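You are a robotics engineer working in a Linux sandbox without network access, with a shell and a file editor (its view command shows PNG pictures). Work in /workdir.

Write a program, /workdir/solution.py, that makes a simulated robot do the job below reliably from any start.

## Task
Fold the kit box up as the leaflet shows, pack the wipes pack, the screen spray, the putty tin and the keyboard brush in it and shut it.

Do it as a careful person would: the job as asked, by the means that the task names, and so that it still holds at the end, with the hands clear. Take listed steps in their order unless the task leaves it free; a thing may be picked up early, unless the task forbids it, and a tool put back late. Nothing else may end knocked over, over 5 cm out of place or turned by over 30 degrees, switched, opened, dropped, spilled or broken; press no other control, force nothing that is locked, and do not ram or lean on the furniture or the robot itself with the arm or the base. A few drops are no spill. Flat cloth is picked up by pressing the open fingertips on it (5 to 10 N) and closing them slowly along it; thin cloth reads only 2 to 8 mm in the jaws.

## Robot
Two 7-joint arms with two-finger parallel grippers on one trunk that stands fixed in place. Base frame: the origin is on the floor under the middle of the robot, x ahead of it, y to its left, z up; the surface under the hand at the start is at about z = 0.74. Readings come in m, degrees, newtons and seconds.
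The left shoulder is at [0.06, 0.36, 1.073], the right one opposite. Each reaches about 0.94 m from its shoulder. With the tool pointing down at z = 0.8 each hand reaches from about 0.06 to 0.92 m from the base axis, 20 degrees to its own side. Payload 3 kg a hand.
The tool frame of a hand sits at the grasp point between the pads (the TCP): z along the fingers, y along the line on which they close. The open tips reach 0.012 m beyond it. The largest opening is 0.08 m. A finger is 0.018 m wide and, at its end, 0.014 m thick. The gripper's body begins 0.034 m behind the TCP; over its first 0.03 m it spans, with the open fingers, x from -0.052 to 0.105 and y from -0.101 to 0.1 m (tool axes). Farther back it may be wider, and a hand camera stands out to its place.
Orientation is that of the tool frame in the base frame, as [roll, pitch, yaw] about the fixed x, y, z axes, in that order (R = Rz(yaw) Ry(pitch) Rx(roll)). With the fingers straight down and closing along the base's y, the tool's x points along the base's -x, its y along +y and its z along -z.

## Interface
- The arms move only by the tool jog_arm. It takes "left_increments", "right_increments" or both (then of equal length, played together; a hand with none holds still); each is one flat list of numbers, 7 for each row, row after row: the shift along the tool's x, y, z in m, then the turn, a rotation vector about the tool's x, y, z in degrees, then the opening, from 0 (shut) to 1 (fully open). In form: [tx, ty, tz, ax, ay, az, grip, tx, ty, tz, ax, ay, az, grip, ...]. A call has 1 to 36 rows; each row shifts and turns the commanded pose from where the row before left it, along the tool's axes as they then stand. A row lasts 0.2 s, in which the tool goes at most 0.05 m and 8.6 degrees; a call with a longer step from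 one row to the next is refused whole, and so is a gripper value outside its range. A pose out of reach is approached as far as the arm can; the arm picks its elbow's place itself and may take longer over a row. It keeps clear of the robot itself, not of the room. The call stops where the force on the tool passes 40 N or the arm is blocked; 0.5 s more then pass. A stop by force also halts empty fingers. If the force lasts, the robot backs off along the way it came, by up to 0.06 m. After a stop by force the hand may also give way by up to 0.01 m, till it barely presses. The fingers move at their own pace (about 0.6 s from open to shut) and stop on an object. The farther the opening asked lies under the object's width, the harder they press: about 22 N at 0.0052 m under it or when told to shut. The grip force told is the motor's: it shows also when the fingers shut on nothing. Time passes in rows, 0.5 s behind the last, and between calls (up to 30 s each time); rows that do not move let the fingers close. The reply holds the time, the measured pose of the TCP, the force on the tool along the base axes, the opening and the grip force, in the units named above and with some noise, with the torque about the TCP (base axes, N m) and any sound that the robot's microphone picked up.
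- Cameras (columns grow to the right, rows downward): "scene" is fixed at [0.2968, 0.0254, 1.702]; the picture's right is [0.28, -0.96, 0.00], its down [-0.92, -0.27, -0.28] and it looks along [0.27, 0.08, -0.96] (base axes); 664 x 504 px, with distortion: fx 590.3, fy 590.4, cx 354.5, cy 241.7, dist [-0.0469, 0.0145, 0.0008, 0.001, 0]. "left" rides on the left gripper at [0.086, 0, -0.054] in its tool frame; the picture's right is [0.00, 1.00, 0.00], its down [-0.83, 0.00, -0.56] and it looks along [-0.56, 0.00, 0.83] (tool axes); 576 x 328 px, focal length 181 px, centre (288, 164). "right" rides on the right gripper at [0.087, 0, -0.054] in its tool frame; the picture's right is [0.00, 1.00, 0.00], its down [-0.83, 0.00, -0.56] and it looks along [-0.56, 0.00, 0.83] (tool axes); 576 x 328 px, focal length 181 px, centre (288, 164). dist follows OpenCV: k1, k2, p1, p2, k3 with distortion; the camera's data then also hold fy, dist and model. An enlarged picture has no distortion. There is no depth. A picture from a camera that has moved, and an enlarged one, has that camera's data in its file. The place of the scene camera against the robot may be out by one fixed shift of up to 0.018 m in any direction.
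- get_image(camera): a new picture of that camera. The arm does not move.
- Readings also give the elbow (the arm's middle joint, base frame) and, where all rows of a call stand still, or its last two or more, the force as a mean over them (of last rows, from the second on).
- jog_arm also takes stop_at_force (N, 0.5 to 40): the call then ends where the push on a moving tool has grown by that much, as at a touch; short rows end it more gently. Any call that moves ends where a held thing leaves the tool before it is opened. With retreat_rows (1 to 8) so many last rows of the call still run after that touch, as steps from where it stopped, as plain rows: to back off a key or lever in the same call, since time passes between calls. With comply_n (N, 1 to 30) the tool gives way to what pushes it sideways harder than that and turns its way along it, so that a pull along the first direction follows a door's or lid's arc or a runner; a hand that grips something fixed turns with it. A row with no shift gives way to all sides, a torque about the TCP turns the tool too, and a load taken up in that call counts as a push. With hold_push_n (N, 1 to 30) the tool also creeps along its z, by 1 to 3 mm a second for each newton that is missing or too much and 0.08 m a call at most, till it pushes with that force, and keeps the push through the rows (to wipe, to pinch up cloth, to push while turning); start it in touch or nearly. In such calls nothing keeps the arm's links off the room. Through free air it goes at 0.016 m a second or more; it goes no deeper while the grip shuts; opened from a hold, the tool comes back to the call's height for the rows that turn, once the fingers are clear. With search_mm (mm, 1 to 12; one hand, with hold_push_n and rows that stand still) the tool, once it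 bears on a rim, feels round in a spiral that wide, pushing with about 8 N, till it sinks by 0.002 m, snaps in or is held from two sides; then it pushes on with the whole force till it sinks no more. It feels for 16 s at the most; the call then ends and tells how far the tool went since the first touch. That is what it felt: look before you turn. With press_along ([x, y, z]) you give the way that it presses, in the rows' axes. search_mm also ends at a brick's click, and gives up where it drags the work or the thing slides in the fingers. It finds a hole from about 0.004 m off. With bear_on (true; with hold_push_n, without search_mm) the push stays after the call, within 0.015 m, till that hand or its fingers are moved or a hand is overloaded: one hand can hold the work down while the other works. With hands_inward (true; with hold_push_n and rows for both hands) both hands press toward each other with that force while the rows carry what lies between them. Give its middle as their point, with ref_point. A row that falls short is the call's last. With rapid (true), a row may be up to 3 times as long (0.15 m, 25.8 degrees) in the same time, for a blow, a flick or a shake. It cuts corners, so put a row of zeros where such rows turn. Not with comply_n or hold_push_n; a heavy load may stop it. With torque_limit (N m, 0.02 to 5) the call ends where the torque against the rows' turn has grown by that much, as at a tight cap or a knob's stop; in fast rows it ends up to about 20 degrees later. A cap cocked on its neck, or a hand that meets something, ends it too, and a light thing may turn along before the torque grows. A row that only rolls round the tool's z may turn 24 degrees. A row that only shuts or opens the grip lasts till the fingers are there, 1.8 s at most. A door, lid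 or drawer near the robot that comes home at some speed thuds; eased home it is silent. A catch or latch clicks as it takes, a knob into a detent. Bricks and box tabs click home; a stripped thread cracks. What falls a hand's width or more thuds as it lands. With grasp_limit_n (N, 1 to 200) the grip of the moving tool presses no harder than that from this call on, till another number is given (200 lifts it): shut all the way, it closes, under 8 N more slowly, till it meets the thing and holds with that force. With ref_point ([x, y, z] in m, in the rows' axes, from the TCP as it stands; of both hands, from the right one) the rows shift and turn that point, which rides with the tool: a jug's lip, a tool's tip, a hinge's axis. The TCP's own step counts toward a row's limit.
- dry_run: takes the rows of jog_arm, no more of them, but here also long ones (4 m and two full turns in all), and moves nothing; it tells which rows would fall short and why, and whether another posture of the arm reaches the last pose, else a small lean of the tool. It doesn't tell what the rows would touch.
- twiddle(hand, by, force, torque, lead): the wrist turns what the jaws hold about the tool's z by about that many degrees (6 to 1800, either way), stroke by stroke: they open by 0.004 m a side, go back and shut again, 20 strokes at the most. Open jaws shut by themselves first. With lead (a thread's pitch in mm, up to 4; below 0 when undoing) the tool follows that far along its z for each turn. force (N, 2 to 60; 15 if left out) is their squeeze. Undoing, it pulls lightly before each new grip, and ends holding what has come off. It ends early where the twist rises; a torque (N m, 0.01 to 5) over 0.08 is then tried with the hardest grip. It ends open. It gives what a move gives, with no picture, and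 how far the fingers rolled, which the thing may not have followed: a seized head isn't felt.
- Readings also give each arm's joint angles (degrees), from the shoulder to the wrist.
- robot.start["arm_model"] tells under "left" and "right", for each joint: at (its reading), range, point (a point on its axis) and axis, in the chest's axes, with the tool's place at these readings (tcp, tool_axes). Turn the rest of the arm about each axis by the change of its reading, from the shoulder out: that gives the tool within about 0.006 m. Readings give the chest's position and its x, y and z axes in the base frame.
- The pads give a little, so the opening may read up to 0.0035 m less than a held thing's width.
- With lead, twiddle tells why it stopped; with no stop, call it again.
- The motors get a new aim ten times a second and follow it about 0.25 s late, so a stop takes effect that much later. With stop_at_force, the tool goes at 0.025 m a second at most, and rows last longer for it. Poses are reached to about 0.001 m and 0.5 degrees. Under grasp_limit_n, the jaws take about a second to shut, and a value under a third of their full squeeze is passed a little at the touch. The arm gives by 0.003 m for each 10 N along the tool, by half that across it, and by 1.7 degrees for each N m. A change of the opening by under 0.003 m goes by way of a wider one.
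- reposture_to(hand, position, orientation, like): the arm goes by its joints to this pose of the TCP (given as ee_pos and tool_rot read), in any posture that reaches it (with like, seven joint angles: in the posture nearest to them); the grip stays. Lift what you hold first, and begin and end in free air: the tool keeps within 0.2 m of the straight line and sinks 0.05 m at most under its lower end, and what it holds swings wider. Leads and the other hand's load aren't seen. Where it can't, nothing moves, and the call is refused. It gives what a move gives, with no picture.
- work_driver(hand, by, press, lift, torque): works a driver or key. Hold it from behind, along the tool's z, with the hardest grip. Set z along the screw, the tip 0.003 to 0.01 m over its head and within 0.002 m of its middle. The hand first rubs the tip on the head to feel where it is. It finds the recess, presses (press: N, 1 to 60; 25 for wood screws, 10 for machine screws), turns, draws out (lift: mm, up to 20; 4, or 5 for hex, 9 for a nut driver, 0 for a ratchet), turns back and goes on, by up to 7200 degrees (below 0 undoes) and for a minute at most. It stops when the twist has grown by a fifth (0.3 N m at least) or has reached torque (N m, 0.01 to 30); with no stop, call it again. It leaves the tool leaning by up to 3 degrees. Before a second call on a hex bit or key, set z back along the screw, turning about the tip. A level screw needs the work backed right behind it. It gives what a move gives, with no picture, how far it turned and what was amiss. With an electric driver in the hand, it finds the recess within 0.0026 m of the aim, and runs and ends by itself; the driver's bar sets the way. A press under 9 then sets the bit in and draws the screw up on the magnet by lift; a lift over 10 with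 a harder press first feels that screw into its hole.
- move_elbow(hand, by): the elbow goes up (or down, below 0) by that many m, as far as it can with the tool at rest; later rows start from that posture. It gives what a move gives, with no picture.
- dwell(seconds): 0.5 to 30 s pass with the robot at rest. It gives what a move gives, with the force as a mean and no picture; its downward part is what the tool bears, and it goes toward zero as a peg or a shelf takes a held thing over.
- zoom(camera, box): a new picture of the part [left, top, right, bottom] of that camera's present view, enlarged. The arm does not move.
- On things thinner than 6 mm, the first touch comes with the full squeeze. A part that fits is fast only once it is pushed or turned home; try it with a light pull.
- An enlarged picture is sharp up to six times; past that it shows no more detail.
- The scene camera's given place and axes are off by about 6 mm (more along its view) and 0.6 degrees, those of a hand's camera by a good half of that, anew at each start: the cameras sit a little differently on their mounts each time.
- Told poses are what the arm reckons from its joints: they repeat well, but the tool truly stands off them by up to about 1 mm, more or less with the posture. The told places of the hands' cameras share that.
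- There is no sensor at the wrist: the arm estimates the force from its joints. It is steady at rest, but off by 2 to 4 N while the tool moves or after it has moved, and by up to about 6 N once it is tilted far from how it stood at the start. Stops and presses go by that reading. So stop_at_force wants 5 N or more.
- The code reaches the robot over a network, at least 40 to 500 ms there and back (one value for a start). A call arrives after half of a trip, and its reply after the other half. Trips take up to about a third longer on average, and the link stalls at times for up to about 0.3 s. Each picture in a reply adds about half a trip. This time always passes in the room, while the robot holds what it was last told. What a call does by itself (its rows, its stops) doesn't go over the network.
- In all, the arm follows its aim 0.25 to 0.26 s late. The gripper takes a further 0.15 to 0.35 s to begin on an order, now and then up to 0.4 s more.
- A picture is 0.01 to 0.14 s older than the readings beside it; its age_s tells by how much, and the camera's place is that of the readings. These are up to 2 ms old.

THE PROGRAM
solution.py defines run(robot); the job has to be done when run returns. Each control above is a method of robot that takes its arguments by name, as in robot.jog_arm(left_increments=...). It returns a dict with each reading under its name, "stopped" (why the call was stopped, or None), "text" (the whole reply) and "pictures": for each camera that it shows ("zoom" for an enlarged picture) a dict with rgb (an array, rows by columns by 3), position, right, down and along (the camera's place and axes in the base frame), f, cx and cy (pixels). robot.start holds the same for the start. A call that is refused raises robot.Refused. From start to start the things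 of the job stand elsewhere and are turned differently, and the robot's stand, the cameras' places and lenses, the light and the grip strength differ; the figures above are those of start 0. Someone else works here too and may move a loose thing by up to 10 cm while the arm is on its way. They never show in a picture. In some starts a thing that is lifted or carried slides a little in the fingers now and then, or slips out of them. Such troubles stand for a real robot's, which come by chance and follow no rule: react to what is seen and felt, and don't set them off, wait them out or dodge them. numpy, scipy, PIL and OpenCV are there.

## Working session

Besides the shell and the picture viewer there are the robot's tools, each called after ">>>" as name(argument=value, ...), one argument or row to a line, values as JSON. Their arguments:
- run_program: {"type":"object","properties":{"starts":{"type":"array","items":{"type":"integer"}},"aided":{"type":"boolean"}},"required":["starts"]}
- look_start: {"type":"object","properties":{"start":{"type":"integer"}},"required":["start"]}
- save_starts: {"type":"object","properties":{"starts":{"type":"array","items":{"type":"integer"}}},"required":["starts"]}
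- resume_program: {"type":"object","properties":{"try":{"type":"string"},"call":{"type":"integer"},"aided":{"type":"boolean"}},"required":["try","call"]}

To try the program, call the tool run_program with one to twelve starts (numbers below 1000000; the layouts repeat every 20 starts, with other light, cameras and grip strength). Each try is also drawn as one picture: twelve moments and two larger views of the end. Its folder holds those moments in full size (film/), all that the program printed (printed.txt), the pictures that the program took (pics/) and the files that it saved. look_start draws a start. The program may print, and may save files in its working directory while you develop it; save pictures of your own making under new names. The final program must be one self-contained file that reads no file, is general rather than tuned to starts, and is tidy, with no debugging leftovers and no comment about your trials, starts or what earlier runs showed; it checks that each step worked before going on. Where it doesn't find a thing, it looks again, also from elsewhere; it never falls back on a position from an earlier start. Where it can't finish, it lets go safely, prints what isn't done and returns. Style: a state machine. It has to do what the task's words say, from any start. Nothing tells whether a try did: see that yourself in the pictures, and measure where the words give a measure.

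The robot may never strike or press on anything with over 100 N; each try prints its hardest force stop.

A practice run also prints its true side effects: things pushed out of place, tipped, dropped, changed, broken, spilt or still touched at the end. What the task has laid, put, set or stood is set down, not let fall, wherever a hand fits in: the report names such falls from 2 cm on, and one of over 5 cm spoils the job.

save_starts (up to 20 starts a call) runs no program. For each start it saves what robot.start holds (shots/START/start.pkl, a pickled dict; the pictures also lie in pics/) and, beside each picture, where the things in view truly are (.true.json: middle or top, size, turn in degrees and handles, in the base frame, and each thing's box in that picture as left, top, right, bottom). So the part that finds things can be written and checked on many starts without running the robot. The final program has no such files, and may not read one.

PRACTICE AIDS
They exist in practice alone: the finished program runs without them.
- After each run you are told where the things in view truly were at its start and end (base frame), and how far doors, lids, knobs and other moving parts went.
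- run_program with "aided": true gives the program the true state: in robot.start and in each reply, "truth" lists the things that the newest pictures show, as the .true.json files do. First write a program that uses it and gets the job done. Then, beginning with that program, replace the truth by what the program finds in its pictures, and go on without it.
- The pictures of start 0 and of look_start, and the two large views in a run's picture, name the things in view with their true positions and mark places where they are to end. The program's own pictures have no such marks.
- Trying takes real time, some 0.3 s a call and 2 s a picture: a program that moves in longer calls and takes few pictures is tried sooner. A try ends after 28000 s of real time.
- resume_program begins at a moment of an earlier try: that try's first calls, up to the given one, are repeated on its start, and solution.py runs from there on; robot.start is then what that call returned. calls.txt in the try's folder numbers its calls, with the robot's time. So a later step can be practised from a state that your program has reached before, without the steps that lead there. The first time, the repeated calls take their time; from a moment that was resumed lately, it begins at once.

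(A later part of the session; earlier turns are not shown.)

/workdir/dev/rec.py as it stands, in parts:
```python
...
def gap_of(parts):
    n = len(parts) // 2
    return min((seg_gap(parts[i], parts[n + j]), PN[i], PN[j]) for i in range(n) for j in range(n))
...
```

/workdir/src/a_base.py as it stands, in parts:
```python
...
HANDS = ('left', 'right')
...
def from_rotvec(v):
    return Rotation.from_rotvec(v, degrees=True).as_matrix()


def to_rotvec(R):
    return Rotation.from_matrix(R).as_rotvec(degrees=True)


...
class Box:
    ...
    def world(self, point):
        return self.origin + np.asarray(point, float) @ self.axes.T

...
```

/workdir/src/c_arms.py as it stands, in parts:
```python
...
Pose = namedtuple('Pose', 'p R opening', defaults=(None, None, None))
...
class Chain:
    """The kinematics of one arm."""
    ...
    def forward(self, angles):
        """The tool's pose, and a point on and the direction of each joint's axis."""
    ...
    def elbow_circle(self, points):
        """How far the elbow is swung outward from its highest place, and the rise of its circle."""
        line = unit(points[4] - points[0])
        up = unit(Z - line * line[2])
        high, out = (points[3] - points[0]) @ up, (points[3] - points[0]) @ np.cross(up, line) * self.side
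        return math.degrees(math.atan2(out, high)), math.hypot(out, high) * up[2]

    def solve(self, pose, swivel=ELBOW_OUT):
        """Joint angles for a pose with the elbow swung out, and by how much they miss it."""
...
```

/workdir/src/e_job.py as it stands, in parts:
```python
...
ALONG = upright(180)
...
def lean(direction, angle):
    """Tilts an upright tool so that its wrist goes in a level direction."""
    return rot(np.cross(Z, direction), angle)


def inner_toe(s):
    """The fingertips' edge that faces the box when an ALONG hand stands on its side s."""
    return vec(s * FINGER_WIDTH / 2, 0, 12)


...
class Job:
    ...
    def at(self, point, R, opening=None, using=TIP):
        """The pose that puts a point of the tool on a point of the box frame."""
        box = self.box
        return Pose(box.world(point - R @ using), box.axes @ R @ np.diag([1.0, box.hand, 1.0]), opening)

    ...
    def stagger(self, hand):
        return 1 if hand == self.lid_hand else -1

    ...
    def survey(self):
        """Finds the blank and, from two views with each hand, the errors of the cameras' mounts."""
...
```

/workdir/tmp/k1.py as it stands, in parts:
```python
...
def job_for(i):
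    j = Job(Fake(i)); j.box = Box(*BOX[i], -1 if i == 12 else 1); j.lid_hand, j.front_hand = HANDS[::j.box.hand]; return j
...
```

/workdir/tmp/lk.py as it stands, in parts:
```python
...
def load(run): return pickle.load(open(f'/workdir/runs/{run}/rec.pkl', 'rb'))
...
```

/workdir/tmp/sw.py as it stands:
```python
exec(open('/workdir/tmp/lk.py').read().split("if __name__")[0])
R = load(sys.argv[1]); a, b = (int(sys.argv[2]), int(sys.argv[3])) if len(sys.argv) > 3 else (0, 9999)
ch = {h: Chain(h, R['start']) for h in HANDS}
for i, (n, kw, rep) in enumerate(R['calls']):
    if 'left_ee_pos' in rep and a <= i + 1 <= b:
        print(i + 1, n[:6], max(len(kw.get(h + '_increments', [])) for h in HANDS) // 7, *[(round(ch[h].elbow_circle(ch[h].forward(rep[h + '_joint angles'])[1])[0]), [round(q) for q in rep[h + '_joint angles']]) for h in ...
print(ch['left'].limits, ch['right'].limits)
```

>>> run_program(
  starts=[4],
  aided=true,
)

```text
start 4: the program ran to its end; ended at 96 s after 62 calls; force stops 1, the hardest at 40 N; side effects: kit box right side is still touched; picture: runs/060_start4/film.png
truly, at the start (base frame, m): kit box middle [0.556, -0.033, 0.741], turned 25.0 degrees; wipes pack middle [0.774, 0.111, 0.75], turned 108.0 degrees; kit box inside top [0.556, -0.031, 0.743], turned 25.0 degrees; screen spray middle [0.63, 0.227, 0.75], turned -128.0 degrees; putty tin middle [0.828, -0.188, 0.75], turned -162.0 degrees; keyboard brush middle [0.752, -0.04, 0.749], turned 124.0 degrees; kit box left front ear middle [0.509, -0.176, 0.741], turned to -0.0 degrees (shut 90.0, open 0.0); kit box inner wall middle [0.626, -0.181, 0.741], turned to 0.0 degrees (shut 90.0, open 0.0); kit box right lid wing middle [0.55, 0.202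, 0.741], turned to 0.0 degrees (shut 90.0, open 0.0); kit box wall top middle [0.614, -0.156, 0.741], turned to -0.0 degrees (shut 90.0, open 0.0); kit box lid flap middle [0.425, 0.249, 0.741], turned to 0.0 degrees (shut 90.0, open 0.0); kit box front wall middle [0.602, -0.131, 0.741], turned to -0.0 degrees (shut 90.0, open 0.0); kit box lid middle [0.467, 0.16, 0.741], turned to -0.0 degrees (shut 90.0, open 0.0); kit box left side middle [0.462, -0.076, 0.741], turned to 0.0 degrees (shut 90.0, open 0.0); folded teal t-shirt middle [0.614, -0.479, 0.769], turned -89.0 degrees; kit box right back ear middle [0.604, 0.109, 0.741], turned to 0.0 degrees (shut 90.0, open 0.0)
truly, at the end (base frame, m): kit box middle [0.561, -0.033, 0.741], turned 26.0 degrees; wipes pack middle [0.774, 0.111, 0.75], turned 108.0 degrees; kit box inside top [0.56, -0.031, 0.743], turned 26.0 degrees; screen spray middle [0.63, 0.227, 0.75], turned -128.0 degrees; putty tin middle [0.828, -0.188, 0.75], turned -162.0 degrees; keyboard brush middle [0.752, -0.04, 0.749], turned 124.0 degrees; kit box right side middle [0.655, 0.012, 0.741], turned to -0.0 degrees (shut 90.0, open 0.0); kit box left side middle [0.468, -0.077, 0.742], turned to 1.1 degrees (shut 90.0, open 0.0); kit box right back ear middle [0.608, 0.11, 0.742], turned to 0.8 degrees (shut 90.0, open 0.0); kit box left front ear middle [0.515, -0.176, 0.742], turned to -0.0 degrees (shut 90.0, open 0.0); kit box back wall middle [0.514, 0.066, 0.741], turned to 0.0 degrees (shut 90.0, open 0.0); kit box right front ear middle [0.702, -0.087, 0.742], turned to 0.1 degrees (shut 90.0, open 0.0); kit box left back ear middle [0.421, 0.02, 0.742], turned to 0.0 degrees (shut 90.0, open 0.0); kit box front wall middle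 [0.608, -0.131, 0.742], turned to 0.5 degrees (shut 90.0, open 0.0); kit box wall top middle [0.62, -0.156, 0.742], turned to -0.0 degrees (shut 90.0, open 0.0); kit box right lid wing middle [0.552, 0.202, 0.742], turned to 0.8 degrees (shut 90.0, open 0.0)
truly, parts that move: kit box left front ear turns from 90 (shut) to 0 (open) degrees: -0 at the start, -0 to -0 on the way, -0 at the end; kit box inner wall turns from 90 (shut) to 0 (open) degrees: 0 at the start, 0 to 0 on the way, 0 at the end; kit box right lid wing turns from 90 (shut) to 0 (open) degrees: 0 at the start, 0 to 0.8 on the way, 0.8 at the end; kit box wall top turns from 90 (shut) to 0 (open) degrees: -0 at the start, -0 to -0 on the way, -0 at the end; kit box lid flap turns from 90 (shut) to 0 (open) degrees: 0 at the start, 0 to 0 on the way, 0 at the end; kit box front wall turns from 90 (shut) to 0 (open) degrees: -0 at the start, -0 to 0.7 on the way, 0.5 at the end; kit box lid turns from 90 (shut) to 0 (open) degrees: -0 at the start, -0 to -0 on the way, -0 at the end; kit box left side turns from 90 (shut) to 0 (open) degrees: 0 at the start, 0 to 3.2 on the way, 1.1 at the end
== survey #8 t=12 gap 67('bar', 'bar') fmax 3 sw[27, 33]
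  look #13 sh0.78/238 err[ 2.5 -1.5] 0.8 
lam0 fl0.5 dz-0.8 N8 toe[-129.9  -23.9    0.3] F[-6.4 -0.8  3.8] |2: 2/-0 [-3. -1.] |6: 5/1 [-3. -0.] |12: 10/3 [-3. -2.] |12: 10/3 [-3. -2.]
lam0 fl0.5 dz0.6 N8 toe[-127.8  -24.     0.8] F[-5.4  0.1  1. ] |2: 2/1 [-5.  1.] |6: 6/1 [-3.  0.] |12: 11/3 [-6. -2.] |12: 11/3 [-5. -2.]
lam0 fl0.5 dz-0.8 N5 toe[-127.2  -24.     0.3] F[-3.3  1.   0.6] |2: 2/1 [-3. -0.] |6: 6/1 [-4. -1.] |12: 11/3 [-3. -1.] |12: 11/3 [-3. -1.]
lam0 fl0.5 dz-0.8 N12 toe[-126.1  -24.     0.3] F[-11.9  -0.    2.9] |2: 2/1 [-6. -0.] |6: 5/1 [-10.  -0.] |12: 11/3 [-10.   0.] |12: 11/3 [-10.   0.]
   ! 62 ['stopped in row 4 (right hand): the force on the tool passed its limit at 40 N (the readings are from after the stop); the commanded pose is now the measured one']
TROUBLE start_side_walls a move ended early: stopped in row 4 (right hand): the force on the tool passed its limit at 40 N (the readings are from after the stop); the commanded pose is now the measured one
 at #62 t=95 F[-150 -23 14][3 2 1]w60 D[98 22 18][-2 1 2]w80 fbe=1 fw=1 nw=1 box[ 2.  -0.7  1. ] tilt0
== start_side_walls #62 t=95 gap 67('bar', 'bar') fmax 24 sw[61, 43]
```

```bash
cd /workdir && python3 tmp/sw.py 059_start6 9 12; python3 tmp/sw.py 059_start10 9 15;  python3 tmp/sw.py 059_start12 9 15; cat > tmp/k2.py <<'E'
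exec(open('/workdir/tmp/k1.py').read().split("if __name__ == '__main__':\n  for")[0])
for i in (0, 3, 5, 6, 8, 10, 12, 17, 18):
    j = job_for(i); out = f'{i:2d}'
    for h in HANDS:
        p = j.at((-145, 24 * j.stagger(h), 70), ALONG); out += f' | {h[0]} d={np.linalg.norm(p.p[:2] - (60, 360 * j.arms.chains[h].side)):.0f}'
        for sw in (20, 50, 80):
            ch = j.arms.chains[h]; q, m = ch.solve(p, sw); out += f' sw{ch.elbow_circle(ch.forward(q)[1])[0]:.0f}:q4={q[3]:.0f}' + ('!' if m > 1 else '')
    print(out)
E
python3 tmp/k2.py
```

```text
9 move_e 0 (47, [-105, 47, 101, 149, -58, 59, 20]) (30, [-9, 32, 68, 122, -38, 52, 102])
10 move_e 0 (47, [-105, 47, 101, 149, -57, 59, 20]) (48, [-16, 48, 79, 120, -55, 63, 111])
11 jog_ar 10 (27, [-124, 31, 119, 174, -53, 35, 28]) (61, [-14, 68, 70, 96, -48, 69, 87])
[[-164.  -99. -164.    6. -164.  -33. -209.]
 [ 164.   99.  164.  174.  164.  179.  119.]] [[-164.  -99. -164.    6. -164.  -33. -209.]
 [ 164.   99.  164.  174.  164.  179.  119.]]
9 move_e 0 (51, [-75, 54, 110, 162, -59, 62, 97]) (33, [-83, 36, 113, 157, -45, 48, 56])
10 move_e 0 (51, [-75, 54, 111, 162, -59, 62, 97]) (47, [-76, 48, 106, 156, -57, 59, 64])
11 jog_ar 10 (60, [-22, 67, 69, 110, -50, 66, 81]) (10, [-57, 10, 96, 170, -42, 15, 68])
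12 move_e 0 (60, [-22, 67, 69, 110, -50, 66, 81]) (10, [-57, 10, 96, 170, -42, 14, 68])
15 jog_ar 5 (60, [-22, 67, 69, 110, -50, 66, 81]) (6, [-41, 6, 82, 171, -34, 10, 62])
[[-164.  -99. -164.    6. -164.  -33. -209.]
 [ 164.   99.  164.  174.  164.  179.  119.]] [[-164.  -99. -164.    6. -164.  -33. -209.]
 [ 164.   99.  164.  174.  164.  179.  119.]]
9 move_e 0 (51, [-90, 51, 101, 150, -60, 62, 36]) (27, [-39, 26, 89, 140, -38, 47, 96])
10 move_e 0 (51, [-90, 51, 101, 150, -60, 62, 36]) (49, [-38, 48, 91, 137, -58, 61, 110])
11 jog_ar 10 (9, [-106, 10, 110, 174, -44, 13, 30]) (64, [0, 76, 67, 77, -49, 73, 83])
12 move_e 0 (9, [-106, 10, 110, 174, -44, 13, 30]) (64, [0, 76, 67, 77, -49, 73, 83])
15 jog_ar 5 (7, [-102, 8, 108, 174, -41, 11, 28]) (64, [0, 76, 67, 77, -49, 73, 83])
[[-164.  -99. -164.    6. -164.  -33. -209.]
 [ 164.   99.  164.  174.  164.  179.  119.]] [[-164.  -99. -164.    6. -164.  -33. -209.]
 [ 164.   99.  164.  174.  164.  179.  119.]]
 0 | l d=496 sw20:q4=135 sw31:q4=134! sw33:q4=133! | r d=446 sw20:q4=144 sw50:q4=141 sw80:q4=140
 3 | l d=451 sw20:q4=143 sw26:q4=142! sw28:q4=142! | r d=363 sw20:q4=158 sw50:q4=155 sw80:q4=155
 5 | l d=389 sw20:q4=154 sw50:q4=151 sw80:q4=150 | r d=415 sw20:q4=150 sw25:q4=149! sw27:q4=148!
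 6 | l d=284 sw24:q4=170 sw50:q4=168 sw80:q4=168 | r d=585 sw20:q4=118 sw30:q4=116! sw32:q4=116!
 8 | l d=452 sw20:q4=143 sw32:q4=141! sw35:q4=141! | r d=370 sw20:q4=157 sw50:q4=154 sw80:q4=153
10 | l d=474 sw20:q4=139 sw28:q4=138! sw30:q4=138! | r d=305 sw20:q4=167 sw50:q4=165 sw80:q4=165
12 | l d=282 sw25:q4=170 sw50:q4=168 sw80:q4=168 | r d=640 sw20:q4=105 sw38:q4=103 sw41:q4=102!
17 | l d=598 sw20:q4=115 sw50:q4=112 sw80:q4=110 | r d=350 sw20:q4=160 sw50:q4=157 sw80:q4=157
18 | l d=526 sw20:q4=130 sw26:q4=129! sw28:q4=128! | r d=337 sw20:q4=162 sw50:q4=159 sw80:q4=159
```

```bash
cd /workdir && cat > tmp/k3.py <<'E'
exec(open('/workdir/tmp/k1.py').read().split("if __name__ == '__main__':\n  for")[0])
def check2(j, poses, sws):
    parts = []; q4 = 0; miss = 0
    for h in HANDS:
        ch = j.arms.chains[h]; q, m = ch.solve(poses[h], sws[h]); parts += ch.parts(q, poses[h], poses[h].opening or 0); q4 = max(q4, q[3]); miss = max(miss, m)
    return gap_of(parts), q4, miss
for i in range(20):
    j = job_for(i); out = f'{i:2d}'
    for far, near in ((j.lid_hand, j.front_hand), (j.front_hand, j.lid_hand)):
        sf, sn = j.stagger(far), j.stagger(near); out += f" | d={np.linalg.norm(j.box.world((-145, 24 * sn, 0))[:2] - (60, 360 * j.arms.chains[near].side)):.0f}"
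        for fs in (50, 75):
            res = []
            for pf, pn in (((98, 24, 3, 20, -1), (-136, 24, 0, 0, -1)), ((98, 24, 3, 20, -1), (-58, 24, 152, 0, -1)), ((58, 24, 152, 10, 1), (-98, 24, 3, 8, 1)), ((50, 12, 32, 32, 1), (-50, 12, 32, 18, -1))):
                res.append(check2(j, {far: j.at((pf[0], pf[1] * sf, pf[2]), lean(X, pf[3]) @ ALONG, 70, inner_toe(pf[4])), near: j.at((pn[0], pn[1] * sn, pn[2]), lean(-X, pn[3]) @ ALONG, 70, inner_toe(pn[4]))}, {far: fs, near: 50}))
            k = int(np.argmin([r[0][0] for r in res])); g = res[k][0]
            out += f'  {g[0]:3.0f}{g[1][:2]}{g[2][:2]}@{k} q4={max(r[1] for r in res):.0f} m{max(r[2] for r in res):.0f}'
    print(out)
E
python3 tmp/k3.py
```

```text
 0 | d=446   33cabl@3 q4=137 m0   33cabl@3 q4=137 m0 | d=496   33blca@3 q4=131 m2   33blca@3 q4=131 m2
 1 | d=530   23j6bl@1 q4=122 m0   19stba@1 q4=122 m0 | d=457   33blca@3 q4=135 m0   33blca@3 q4=135 m0
 2 | d=471   33cabl@3 q4=133 m0   33cabl@3 q4=133 m0 | d=494   31flfo@3 q4=131 m3   33blca@3 q4=131 m3
 3 | d=363   33cabl@3 q4=150 m0   33cabl@3 q4=150 m0 | d=451   33blca@3 q4=140 m3   33blca@3 q4=140 m3
 4 | d=447   33cabl@3 q4=137 m0   33cabl@3 q4=137 m0 | d=559   33blca@3 q4=117 m3   33blca@3 q4=117 m3
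 5 | d=415    8baj6@2 q4=146 m3    8baj6@2 q4=146 m3 | d=389   33blca@3 q4=146 m0   33blca@3 q4=146 m0
 6 | d=585    6j6j6@3 q4=127 m2    9baj6@2 q4=125 m2 | d=284   33blca@3 q4=162 m0   33blca@3 q4=162 m0
 7 | d=411   33cabl@3 q4=143 m0   33cabl@3 q4=143 m0 | d=533   33blca@3 q4=123 m3   33blca@3 q4=123 m3
 8 | d=370   33cabl@3 q4=149 m0   33cabl@3 q4=149 m0 | d=452   33blca@3 q4=138 m3   33blca@3 q4=138 m3
 9 | d=426   33cabl@3 q4=140 m0   33cabl@3 q4=140 m0 | d=592   33blca@3 q4=112 m2   33blca@3 q4=112 m2
10 | d=305   31baj6@2 q4=159 m0   31baj6@2 q4=159 m0 | d=474   33blca@3 q4=135 m2   33blca@3 q4=135 m2
11 | d=431   33cabl@3 q4=139 m0   33cabl@3 q4=139 m0 | d=526   33blca@3 q4=123 m3   33blca@3 q4=123 m3
12 | d=282   33blca@3 q4=162 m0   33blca@3 q4=162 m0 | d=640    3j6j6@3 q4=126 m2   10baj6@2 q4=124 m2
13 | d=423   33cabl@3 q4=141 m0   33cabl@3 q4=141 m0 | d=555   33blca@3 q4=117 m3   33blca@3 q4=117 m3
14 | d=441   33cabl@3 q4=138 m0   33cabl@3 q4=138 m0 | d=441   33blca@3 q4=141 m3   33blca@3 q4=141 m3
15 | d=416   33cabl@3 q4=142 m0   33cabl@3 q4=142 m0 | d=601   33blca@3 q4=108 m2   33blca@3 q4=108 m2
16 | d=451   33cabl@3 q4=136 m0   33cabl@3 q4=136 m0 | d=440   33blca@3 q4=138 m0   33blca@3 q4=138 m0
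17 | d=350   33cabl@3 q4=152 m0   33cabl@3 q4=152 m0 | d=598   33blca@3 q4=114 m0   33blca@3 q4=112 m0
18 | d=337   33cabl@3 q4=154 m0   33cabl@3 q4=154 m0 | d=526   33blca@3 q4=126 m2   33blca@3 q4=126 m2
19 | d=373   33cabl@3 q4=149 m0   33cabl@3 q4=149 m0 | d=524   33blca@3 q4=126 m2   33blca@3 q4=126 m2
```

```bash
cd /workdir && cat > tmp/k4.py <<'E'
exec(open('/workdir/tmp/lk.py').read().split("if __name__")[0])
def ik_step(ch, q, pose, w=np.ones(7), null=None):
    for _ in range(8):
        tool, pts, ax = ch.forward(q)
        J = np.array([np.r_[np.cross(a, tool.p - p) / 1000, a] for p, a in zip(pts, ax)]).T
        e = np.r_[(pose.p - tool.p) / 1000, np.radians(to_rotvec(pose.R @ tool.R.T))]
        Jp = (J / w).T @ np.linalg.inv((J / w) @ J.T + 1e-6 * np.eye(6))
        q = q + np.degrees(Jp @ e)
        if np.abs(e).max() < 1e-5: break
    return q
if __name__ == '__main__':
  for run in ('059_start12', '059_start10', '059_start6', '059_start0'):
    R = load(run); ch = {h: Chain(h, R['start']) for h in HANDS}; prev = None
    for i, (n, kw, rep) in enumerate(R['calls'][:24]):
        if n == 'jog_arm' and prev:
            for h in HANDS:
                inc = np.array(kw.get(h + '_increments', [])).reshape(-1, 7)
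                if len(inc) < 8: continue
                q = np.array(prev[h + '_joint angles']); pose = ch[h].forward(q)[0]
                for r in inc:
                    for k in range(2):
                        pose = Pose(pose.p + pose.R @ r[:3] * 500, pose.R @ from_rotvec(r[3:6] / 2)); q = ik_step(ch[h], q, pose)
                print(run, i + 1, h[0], np.round(prev[h + '_joint angles']), '->', q.round(), np.round(rep[h + '_joint angles']))
        if 'left_ee_pos' in rep: prev = rep
E
python3 tmp/k4.py | sed 's/\. / /g; s/  */ /g'
```

```text
059_start12 6 l [-84 49 97 145 -59 61 -55.] -> [-97 33 107 152 -44 48 26.] [-98 33 107 152 -44 48 26.]
059_start12 6 r [-40 46 89 135 -57 60 16.] -> [-39 26 89 139 -38 47 97.] [-39 26 89 140 -38 47 96.]
059_start12 11 l [-90 51 101 150 -60 62 36.] -> [-93 46 86 169 -83 46 53.] [-106 10 110 174 -44 13 30.]
059_start12 11 r [-38 48 91 137 -58 61 110.] -> [ 0 76 67 77 -50 73 83.] [ 0 76 67 77 -49 73 83.]
059_start10 6 l [-76 52 108 159 -59 61 4.] -> [-86 38 122 164 -45 49 88.] [-86 39 121 164 -45 50 88.]
059_start10 6 r [-70 49 101 150 -59 61 -27.] -> [-83 35 113 157 -45 49 56.] [-83 36 113 157 -45 48 56.]
059_start10 11 l [-75 54 111 162 -59 62 97.] -> [-22 67 69 109 -51 65 81.] [-22 67 69 110 -50 66 81.]
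059_start10 11 r [-76 48 106 156 -57 59 64.] -> [-53 31 84 166 -73 32 88.] [-57 10 96 170 -42 15 68.]
059_start6 6 l [-97 48 96 144 -59 61 -68.] -> [-111 33 105 151 -44 48 11.] [-111 33 105 151 -44 48 12.]
059_start6 6 r [-16 48 78 118 -55 63 17.] -> [ -9 33 68 122 -39 52 102.] [ -9 32 68 122 -38 52 102.]
059_start6 11 l [-105 47 101 149 -57 59 20.] -> [-81 31 88 169 -75 32 59.] [-124 31 119 174 -53 35 28.]
059_start6 11 r [-16 48 79 120 -55 63 111.] -> [-10 71 67 93 -49 67 86.] [-14 68 70 96 -48 69 87.]
059_start0 6 l [-82 50 103 152 -59 60 4.] -> [-92 34 114 157 -43 48 88.] [-92 34 114 157 -44 48 88.]
059_start0 6 r [-36 50 78 116 -56 64 -51.] -> [-35 33 71 124 -41 52 32.] [-35 33 71 124 -40 52 32.]
059_start0 11 l [-82 51 105 155 -59 61 98.] -> [-35 68 69 105 -50 66 81.] [-35 68 69 104 -50 67 81.]
059_start0 11 r [-41 50 81 122 -57 64 42.] -> [-39 48 72 141 -71 48 60.] [-39 48 72 141 -71 48 60.]
059_start0 23 r [-29 54 59 135 -80 45 64.] -> [-41 45 80 134 -68 49 56.] [-41 45 80 134 -68 49 56.]
059_start0 24 r [-41 45 80 134 -68 49 56.] -> [-39 45 71 144 -78 42 65.] [-40 45 71 144 -79 43 65.]
```

```bash
cd /workdir && cat tmp/top.py | head -40; ls shots/0 shots/0/pics; python3 -c "
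import json
print(json.load(open('shots/0/pics/000_scene.true.json'))[:3])"
```

```text
import pickle, json, numpy as np, cv2, glob
tiles = []
for s in range(20):
    st = pickle.load(open(f'shots/{s}/start.pkl', 'rb')); c = st['pictures']['scene']
    ys, xs = np.meshgrid(np.arange(0.6, -0.5, -0.0035), np.arange(1.0, 0.15, -0.0035))
    P = np.stack([xs, ys, np.full_like(xs, 0.74)], -1) - c['position']
    d = P @ c['along']; a = P @ c['right'] / d; b = P @ c['down'] / d
    k = c.get('dist', [0] * 5); r2 = a * a + b * b; f = 1 + k[0] * r2 + k[1] * r2 * r2
    o = cv2.remap(np.ascontiguousarray(c['rgb'][..., ::-1]), (c['cx'] + c['f'] * a * f).astype('f4'), (c['cy'] + c['f'] * b * f).astype('f4'), cv2.INTER_LINEAR)
    for x in (0.3, 0.5, 0.7): 
        for y in (-0.2, 0, 0.2, 0.4): cv2.circle(o, (int((0.6 - y) / 0.0035), int((1 - x) / 0.0035)), 2 if y else 3, (255, 255, 0), -1)
    cv2.putText(o, str(s), (4, 18), 0, 0.6, (0, 255, 255), 2); tiles.append(o)
cv2.imwrite('tmp/a.png', np.vstack([np.hstack(tiles[i:i + 5]) for i in range(0, 20, 5)]))
shots/0:
pics
start.pkl

shots/0/pics:
000_left.json
000_left.png
000_left.true.json
000_right.json
000_right.png
000_right.true.json
000_scene.json
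000_scene.png
000_scene.true.jsonTraceback (most recent call last):
  File "<string>", line 3, in <module>
    print(json.load(open('shots/0/pics/000_scene.true.json'))[:3])
          ~~~~~~~~~~~~~~~~~~~~~~~~~~~~~~~~~~~~~~~~~~~~~~~~~~~^^^^
KeyError: slice(None, 3, None)
```

```bash
cd /workdir && python3 tmp/top.py && python3 -c "
import json
d=json.load(open('shots/0/pics/000_scene.true.json')); print(d.keys()); print(str(d)[:700])
import pickle; t=pickle.load(open('tmp/truth.pkl','rb')); print(t.keys()); print(str(t)[:600])"
```

```text
dict_keys(['time_s', 'things'])
{'time_s': 0.0, 'things': [{'name': 'kit box', 'centre': [0.513, 0.023, 0.741], 'size': [0.158, 0.168, 0.003], 'yaw': 28.0, 'tilt': 0, 'foot_top_z': [0.74, 0.743], 'box': [338, 231, 459, 345]}, {'name': 'wipes pack', 'centre': [0.713, 0.143, 0.75], 'size': [0.07, 0.046, 0.02], 'yaw': -73.0, 'tilt': 0, 'foot_top_z': [0.74, 0.76], 'box': [341, 146, 381, 174]}, {'name': 'kit box inside', 'top': [0.512, 0.024, 0.743], 'size': [0.131, 0.131], 'yaw': 28.0}, {'name': 'screen spray', 'centre': [0.709, 0.276, 0.75], 'size': [0.03, 0.083, 0.02], 'yaw': -50.0, 'tilt': 0, 'foot_top_z': [0.74, 0.76]}, {'name': 'putty tin', 'centre': [0.733, -0.043, 0.75], 'size': [0.044, 0.044, 0.021], 'yaw': 69.0, 'tilt
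dict_keys(['poses', 'marks'])
{'poses': array([[ 512.89607029,   22.84564824,   28.40293159],
       [ 563.52137244,   41.28606168,   -6.00049342],
       [ 528.055275  ,   44.55201782,   30.36271069],
       [ 422.24691253,  -12.79246562,   18.21925801],
       [ 556.46998526,  -32.48629489,   25.04637584],
       [ 416.49748045,  -24.97778088,  -17.46373287],
       [ 436.88028109,  151.56930062,  -19.01132529],
       [ 516.66054293,  -39.57772629,   22.09567971],
       [ 432.66197454,  -16.79720113,   15.40332068],
       [ 545.13757435,  -60.51678818,   31.82438199],
       [ 389.72178747,  -69.75906988,   12.1909282
```

View /workdir/tmp/a.png

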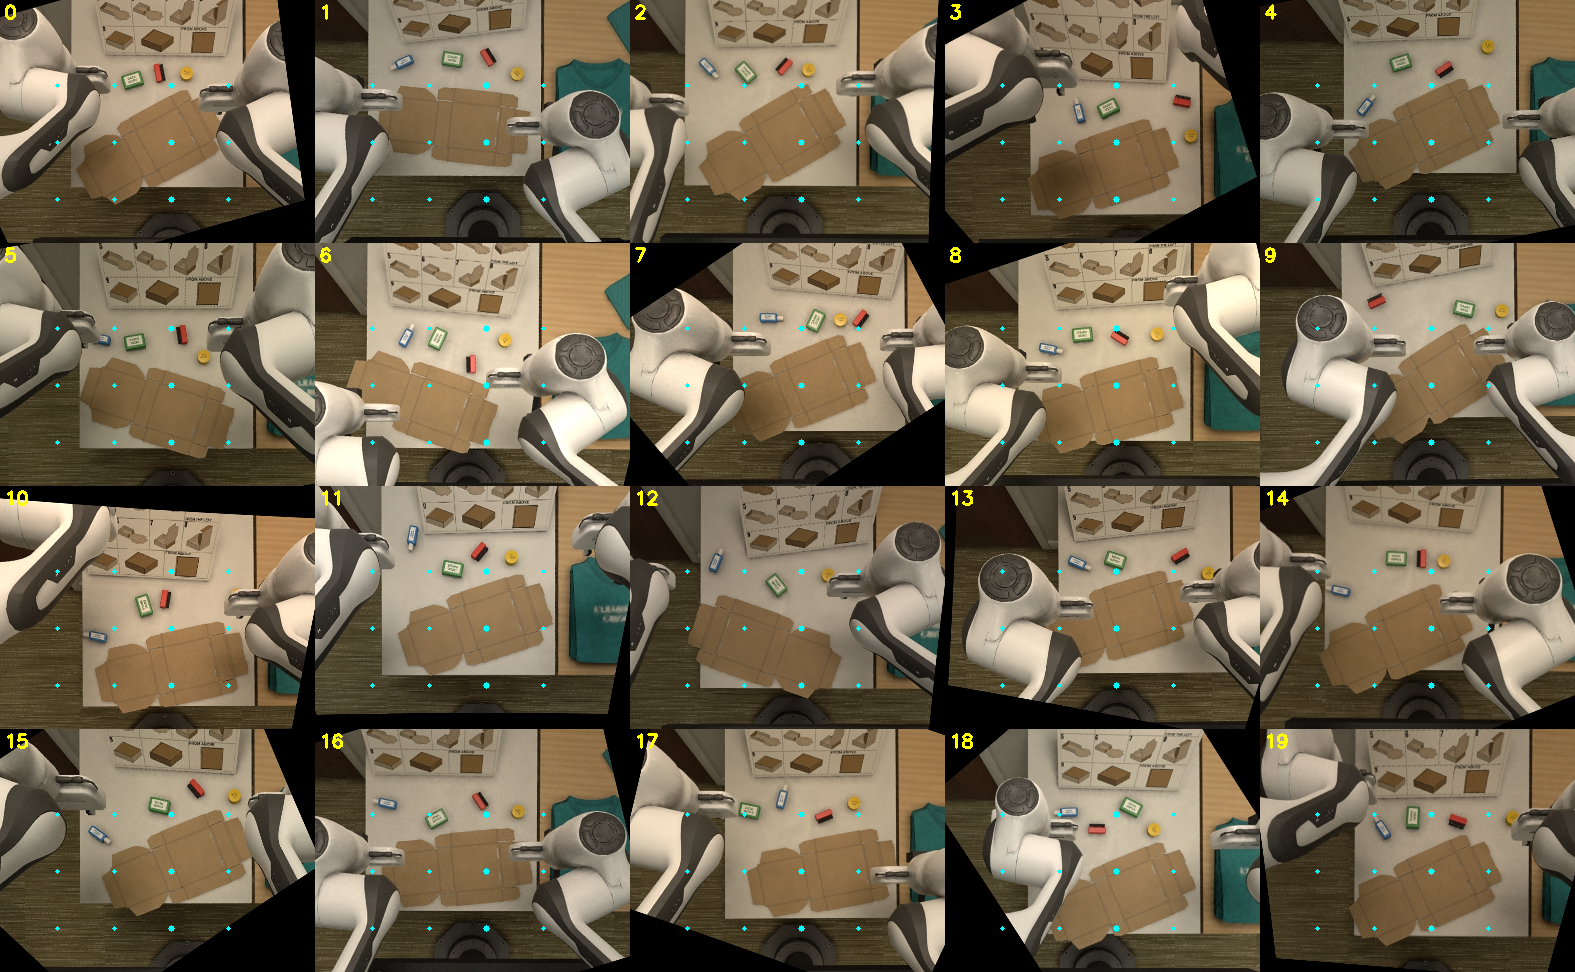

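```bash
cd /workdir && cat > tmp/lay.py <<'E'
import json, glob, pickle, numpy as np, os, re
LAY = []
for s in range(20):
    T = {}
    for f in glob.glob(f'/workdir/shots/{s}/pics/*.true.json'):
        for t in json.load(open(f))['things']: T[t['name']] = t
    LAY.append(T)
if __name__ == '__main__':
    print([t for T in LAY for n, t in T.items() if 'leaflet' in n][:2])
    print(sorted({n for T in LAY for n in T if 'kit box' not in n}))
    for s, T in enumerate(LAY):
        L = T.get('box leaflet'); o = f'{s} ' + (f"{L['centre']} {L['yaw']} t{L.get('tilt')}" if L else '-')
        for n in ('wipes pack', 'screen spray', 'putty tin', 'keyboard brush'):
            if n in T:
                t = T[n]; o += f" | {n.split()[1][:2] if n[0] != 'w' else 'wi'} {t['centre'][0] * 1000:.0f},{t['centre'][1] * 1000:.0f},{t['yaw']:.0f}"
                if L:
                    a = np.radians(L['yaw']); d = (np.array(t['centre']) - L['centre'])[:2] * 1000; o += f" d{abs(d @ (-np.sin(a), np.cos(a))):.0f}"
        print(o)
E
python3 tmp/lay.py
```

```text
[{'name': 'box leaflet', 'centre': [0.788, 0.071, 0.873], 'size': [0.42, 0.193, 0.265], 'yaw': -93.0, 'tilt': 0, 'foot_top_z': [0.74, 1.005], 'box': [41, 128, 314, 293]}]
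['box leaflet', 'folded teal t-shirt', 'keyboard brush', 'putty tin', 'screen spray', 'wipes pack']
0 - | wi 713,143,-73 | sp 709,276,-50 | ti 733,-43,69 | br 739,50,-169
1 - | wi 794,116,81 | sp 781,290,24 | ti 743,-104,-140 | br 803,-6,-148
2 - | wi 736,197,42 | sp 747,323,133 | ti 744,-18,27 | br 758,65,-41
3 - | wi 614,31,116 | sp 608,134,-77 | ti 513,-254,88 | br 638,-227,-102
4 - | wi 774,111,108 | sp 630,227,-128 | ti 828,-188,-162 | br 752,-40,124
5 - | wi 655,117,100 | sp 666,242,-11 | ti 603,-117,-88 | br 681,-43,9
6 - | wi 673,162,-25 | sp 684,266,-118 | ti 668,-69,-42 | br 586,46,2
7 - | wi 726,-31,154 | sp 737,122,179 | ti 727,-116,95 | br 732,-187,143
8 - | wi 660,134,96 | sp 610,242,168 | ti 660,-122,-165 | br 652,4,-122
9 - | wi 768,-113,76 | sp 656,221,176 | ti 758,-241,-95 | br 799,189,-65
10 [0.788, 0.071, 0.873] -93.0 t0 | wi 592,93,-163 d197 | sp 487,263,-12 d311 | ti 623,-226,-169 d149 | br 614,19,170 d171
11 - | wi 704,112,78 | sp 809,251,80 | ti 741,-87,48 | br 762,20,140
12 - | wi 649,96,-141 | sp 734,301,-113 | ti 682,-79,-61 | br 639,-175,162
13 - | wi 734,11,-109 | sp 721,133,156 | ti 684,-306,141 | br 746,-214,121
14 - | wi 723,116,-92 | sp 613,313,-12 | ti 714,-45,1 | br 724,31,-1
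15 - | wi 729,30,-102 | sp 626,234,144 | ti 761,-228,-134 | br 789,-95,40
16 - | wi 663,161,-61 | sp 718,340,-12 | ti 688,-120,-137 | br 727,9,-146
17 - | wi 717,173,-102 | sp 767,58,-106 | ti 742,-188,74 | br 698,-86,112
18 - | wi 732,-48,-117 | sp 716,177,2 | ti 653,-125,5 | br 658,69,-92
19 - | wi 694,60,177 | sp 660,167,-56 | ti 693,-278,128 | br 682,-92,72
```

```bash
cd /workdir && cat > tmp/pack.py <<'E'
import numpy as np, itertools
from scipy.optimize import minimize
IT = dict(wipes=(70, 46), spray=(83, 30), tin=(44, 44), brush=(60, 32))
def gap(a, b):  # rect (cx, cy, hx, hy, r)
    dx = abs(a[0] - b[0]) - (a[2] - a[4]) - (b[2] - b[4]); dy = abs(a[1] - b[1]) - (a[3] - a[4]) - (b[3] - b[4])
    return (np.hypot(max(dx, 0), max(dy, 0)) + min(max(dx, dy), 0)) - a[4] - b[4]
def margins(v, order, ax):
    out = []; placed = []
    for i, n in enumerate(order):
        L, W = IT[n]; x, y = v[2 * i:2 * i + 2]; cx = ax[i]
        r = (x, y, W / 2, L / 2, 22 * (n == 'tin')) if cx else (x, y, L / 2, W / 2, 22 * (n == 'tin'))
        out += [69 - x - r[2], 69 + x - r[2], 71 - y - r[3], 67.5 + y - r[3]]
        out += [77.3 - s * x - W / 2 - 30.5 for s in (1, -1)] if cx else [79 - y - W / 2 - 30.5, 75.8 + y - W / 2 - 30.5]
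        for p in placed:
            out.append(gap(r, p))
            for s in (1, -1):
                f = (x + s * (W / 2 + 10.7), y, 10.7, 9, 0) if cx else (x, y + s * (W / 2 + 10.7), 9, 10.7, 0)
                out.append(gap(f, p))
        placed.append(r)
    return np.array(out)
rng = np.random.default_rng(0); res = []
for order in itertools.permutations(IT):
    for ax in itertools.product((0, 1), repeat=4):
        best = (-99,)
        for k in range(4):
            v = rng.uniform(-35, 35, 8)
            r = minimize(lambda u: -u[8], np.r_[v, -20], jac=lambda u: np.r_[np.zeros(8), -1], constraints=dict(type='ineq', fun=lambda u: margins(u, order, ax) - u[8]), method='SLSQP', options=dict(maxiter=40))
            best = max(best, (round(margins(r.x, order, ax).min(), 2), tuple(r.x[:8].round())))
        res.append((best, order, ax))
res.sort(reverse=True)
for r in res[:12]: print(r[0][0], [(n, 'yx'[a], int(r[0][1][2 * i]), int(r[0][1][2 * i + 1])) for i, (n, a) in enumerate(zip(r[1], r[2]))])
E
time python3 tmp/pack.py
```

```text
-0.25 [('tin', 'x', 12, -46), ('spray', 'x', -16, 30), ('wipes', 'y', 34, 16), ('brush', 'y', -39, -28)]
-0.36 [('brush', 'x', -31, 24), ('spray', 'y', 26, 34), ('tin', 'x', -25, -46), ('wipes', 'x', 24, -16)]
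-0.5 [('wipes', 'y', 34, 5), ('tin', 'x', 12, 50), ('spray', 'x', -16, -27), ('brush', 'y', -40, 33)]
-0.53 [('wipes', 'x', -24, 37), ('tin', 'y', 21, 27), ('brush', 'x', -31, -28), ('spray', 'y', 28, -31)]
-1.05 [('tin', 'y', 48, -13), ('spray', 'x', 12, 27), ('brush', 'y', -40, 30), ('wipes', 'x', -25, -32)]
-1.05 [('spray', 'x', -12, -27), ('tin', 'y', -48, 1), ('brush', 'y', 35, -29), ('wipes', 'x', 25, 22)]
-1.11 [('wipes', 'y', -18, -2), ('spray', 'y', 29, 35), ('tin', 'x', -26, -47), ('brush', 'x', 32, -33)]
-1.2 [('spray', 'x', 33, -27), ('brush', 'y', -11, -30), ('wipes', 'x', -4, 22), ('tin', 'y', -48, 28)]
-1.2 [('tin', 'x', -25, 33), ('wipes', 'y', 35, 27), ('brush', 'x', -32, -27), ('spray', 'y', 24, -32)]
-1.27 [('tin', 'y', 27, -24), ('wipes', 'x', 25, 32), ('brush', 'y', -24, -30), ('spray', 'x', -33, 26)]
-1.38 [('spray', 'y', -24, -11), ('wipes', 'x', -23, 37), ('tin', 'x', -26, -47), ('brush', 'x', 32, -38)]
-1.45 [('wipes', 'x', 3, -34), ('brush', 'y', 40, 16), ('tin', 'x', 2, 50), ('spray', 'x', -33, 9)]
real	0m13.583s
user	0m13.345s
sys	0m0.124s
```

```bash
cd /workdir && sed -i 's/out += \[69 - x - r\[2\], 69 + x - r\[2\], 71 - y - r\[3\], 67.5 + y - r\[3\]\]/out += [72 - x - r[2], 72 + x - r[2], 77 - y - r[3], 70 + y - r[3]]/; s/30\.5/27/g; s/10\.7/8.4/g' tmp/pack.py && sed -i 's/for k in range(4)/for k in range(8)/' tmp/pack.py && python3 tmp/pack.py; sed 's/brush=(60, 32)/brush=(32, 60)/' tmp/pack.py > tmp/pack2.py; python3 tmp/pack2.py | head -4
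```

```text
2.67 [('brush', 'y', 39, -30), ('tin', 'y', 40, 27), ('spray', 'y', -27, 34), ('wipes', 'y', -29, -23)]
2.67 [('brush', 'x', -19, -25), ('spray', 'y', 21, 34), ('tin', 'y', -47, 27), ('wipes', 'y', 34, -23)]
2.6 [('tin', 'y', 25, -20), ('brush', 'y', -29, -30), ('wipes', 'x', 25, 39), ('spray', 'x', -33, 30)]
2.6 [('tin', 'x', 18, 52), ('spray', 'x', 33, -14), ('brush', 'y', -32, 21), ('wipes', 'x', -25, -32)]
2.6 [('tin', 'x', -26, -33), ('brush', 'x', 32, -32), ('spray', 'x', -33, 33), ('wipes', 'x', 25, 36)]
2.43 [('wipes', 'x', -7, -32), ('tin', 'y', 48, -24), ('brush', 'x', -32, 35), ('spray', 'y', 28, 30)]
2.32 [('tin', 'y', -48, -20), ('spray', 'x', 33, 33), ('brush', 'y', 7, -27), ('wipes', 'x', -24, 40)]
2.0 [('spray', 'x', 27, 19), ('tin', 'x', 26, -46), ('wipes', 'y', -33, -24), ('brush', 'y', -34, 34)]
2.0 [('spray', 'x', 27, -27), ('wipes', 'y', -25, -24), ('tin', 'x', 20, 39), ('brush', 'y', -36, 34)]
1.83 [('spray', 'y', -29, 35), ('tin', 'x', 26, -46), ('brush', 'x', 32, 9), ('wipes', 'x', -25, -17)]
1.82 [('spray', 'y', 29, -12), ('tin', 'x', -26, -46), ('wipes', 'x', 25, 40), ('brush', 'x', -32, 27)]
1.82 [('tin', 'x', 26, -46), ('spray', 'y', -29, -12), ('wipes', 'x', -25, 40), ('brush', 'x', 32, 31)]
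4.45 [('tin', 'y', -46, 23), ('wipes', 'y', 29, 13), ('brush', 'x', 10, 57), ('spray', 'y', -20, -29)]
4.24 [('wipes', 'y', 28, -7), ('brush', 'x', 3, -50), ('tin', 'x', 24, 51), ('spray', 'x', -31, 30)]
3.91 [('tin', 'y', 46, -23), ('wipes', 'y', -33, -22), ('spray', 'y', 15, 22), ('brush', 'x', 13, 57)]
3.75 [('wipes', 'x', 9, -31), ('spray', 'y', -27, 23), ('tin', 'y', 46, 25), ('brush', 'x', -16, 57)]
```

```bash
cd /workdir && python3 - <<'E'
import pickle, numpy as np, cv2
D = pickle.load(open('runs/057_start0/survey.pkl', 'rb'))
print([(x['tag'], list(x.keys())) for x in D['shots']][5:], len(D['shots']))
ims=[]
for s in (0,5,3):
    D = pickle.load(open(f'runs/057_start{s}/survey.pkl', 'rb'))
    ims.append(np.hstack([x['pic']['rgb'][:, 100:476, ::-1] for x in D['shots'][5:9]] + [np.zeros((328,376,3),'u1')]*(9-min(9,len(D['shots'])))))
cv2.imwrite('tmp/a.png', np.vstack(ims))
E
```

```text
[('left screen spray', ['tag', 'pic', 'last', 'truth']), ('left wipes pack', ['tag', 'pic', 'last', 'truth']), ('right keyboard brush', ['tag', 'pic', 'last', 'truth']), ('right putty tin', ['tag', 'pic', 'last', 'truth'])] 9
```

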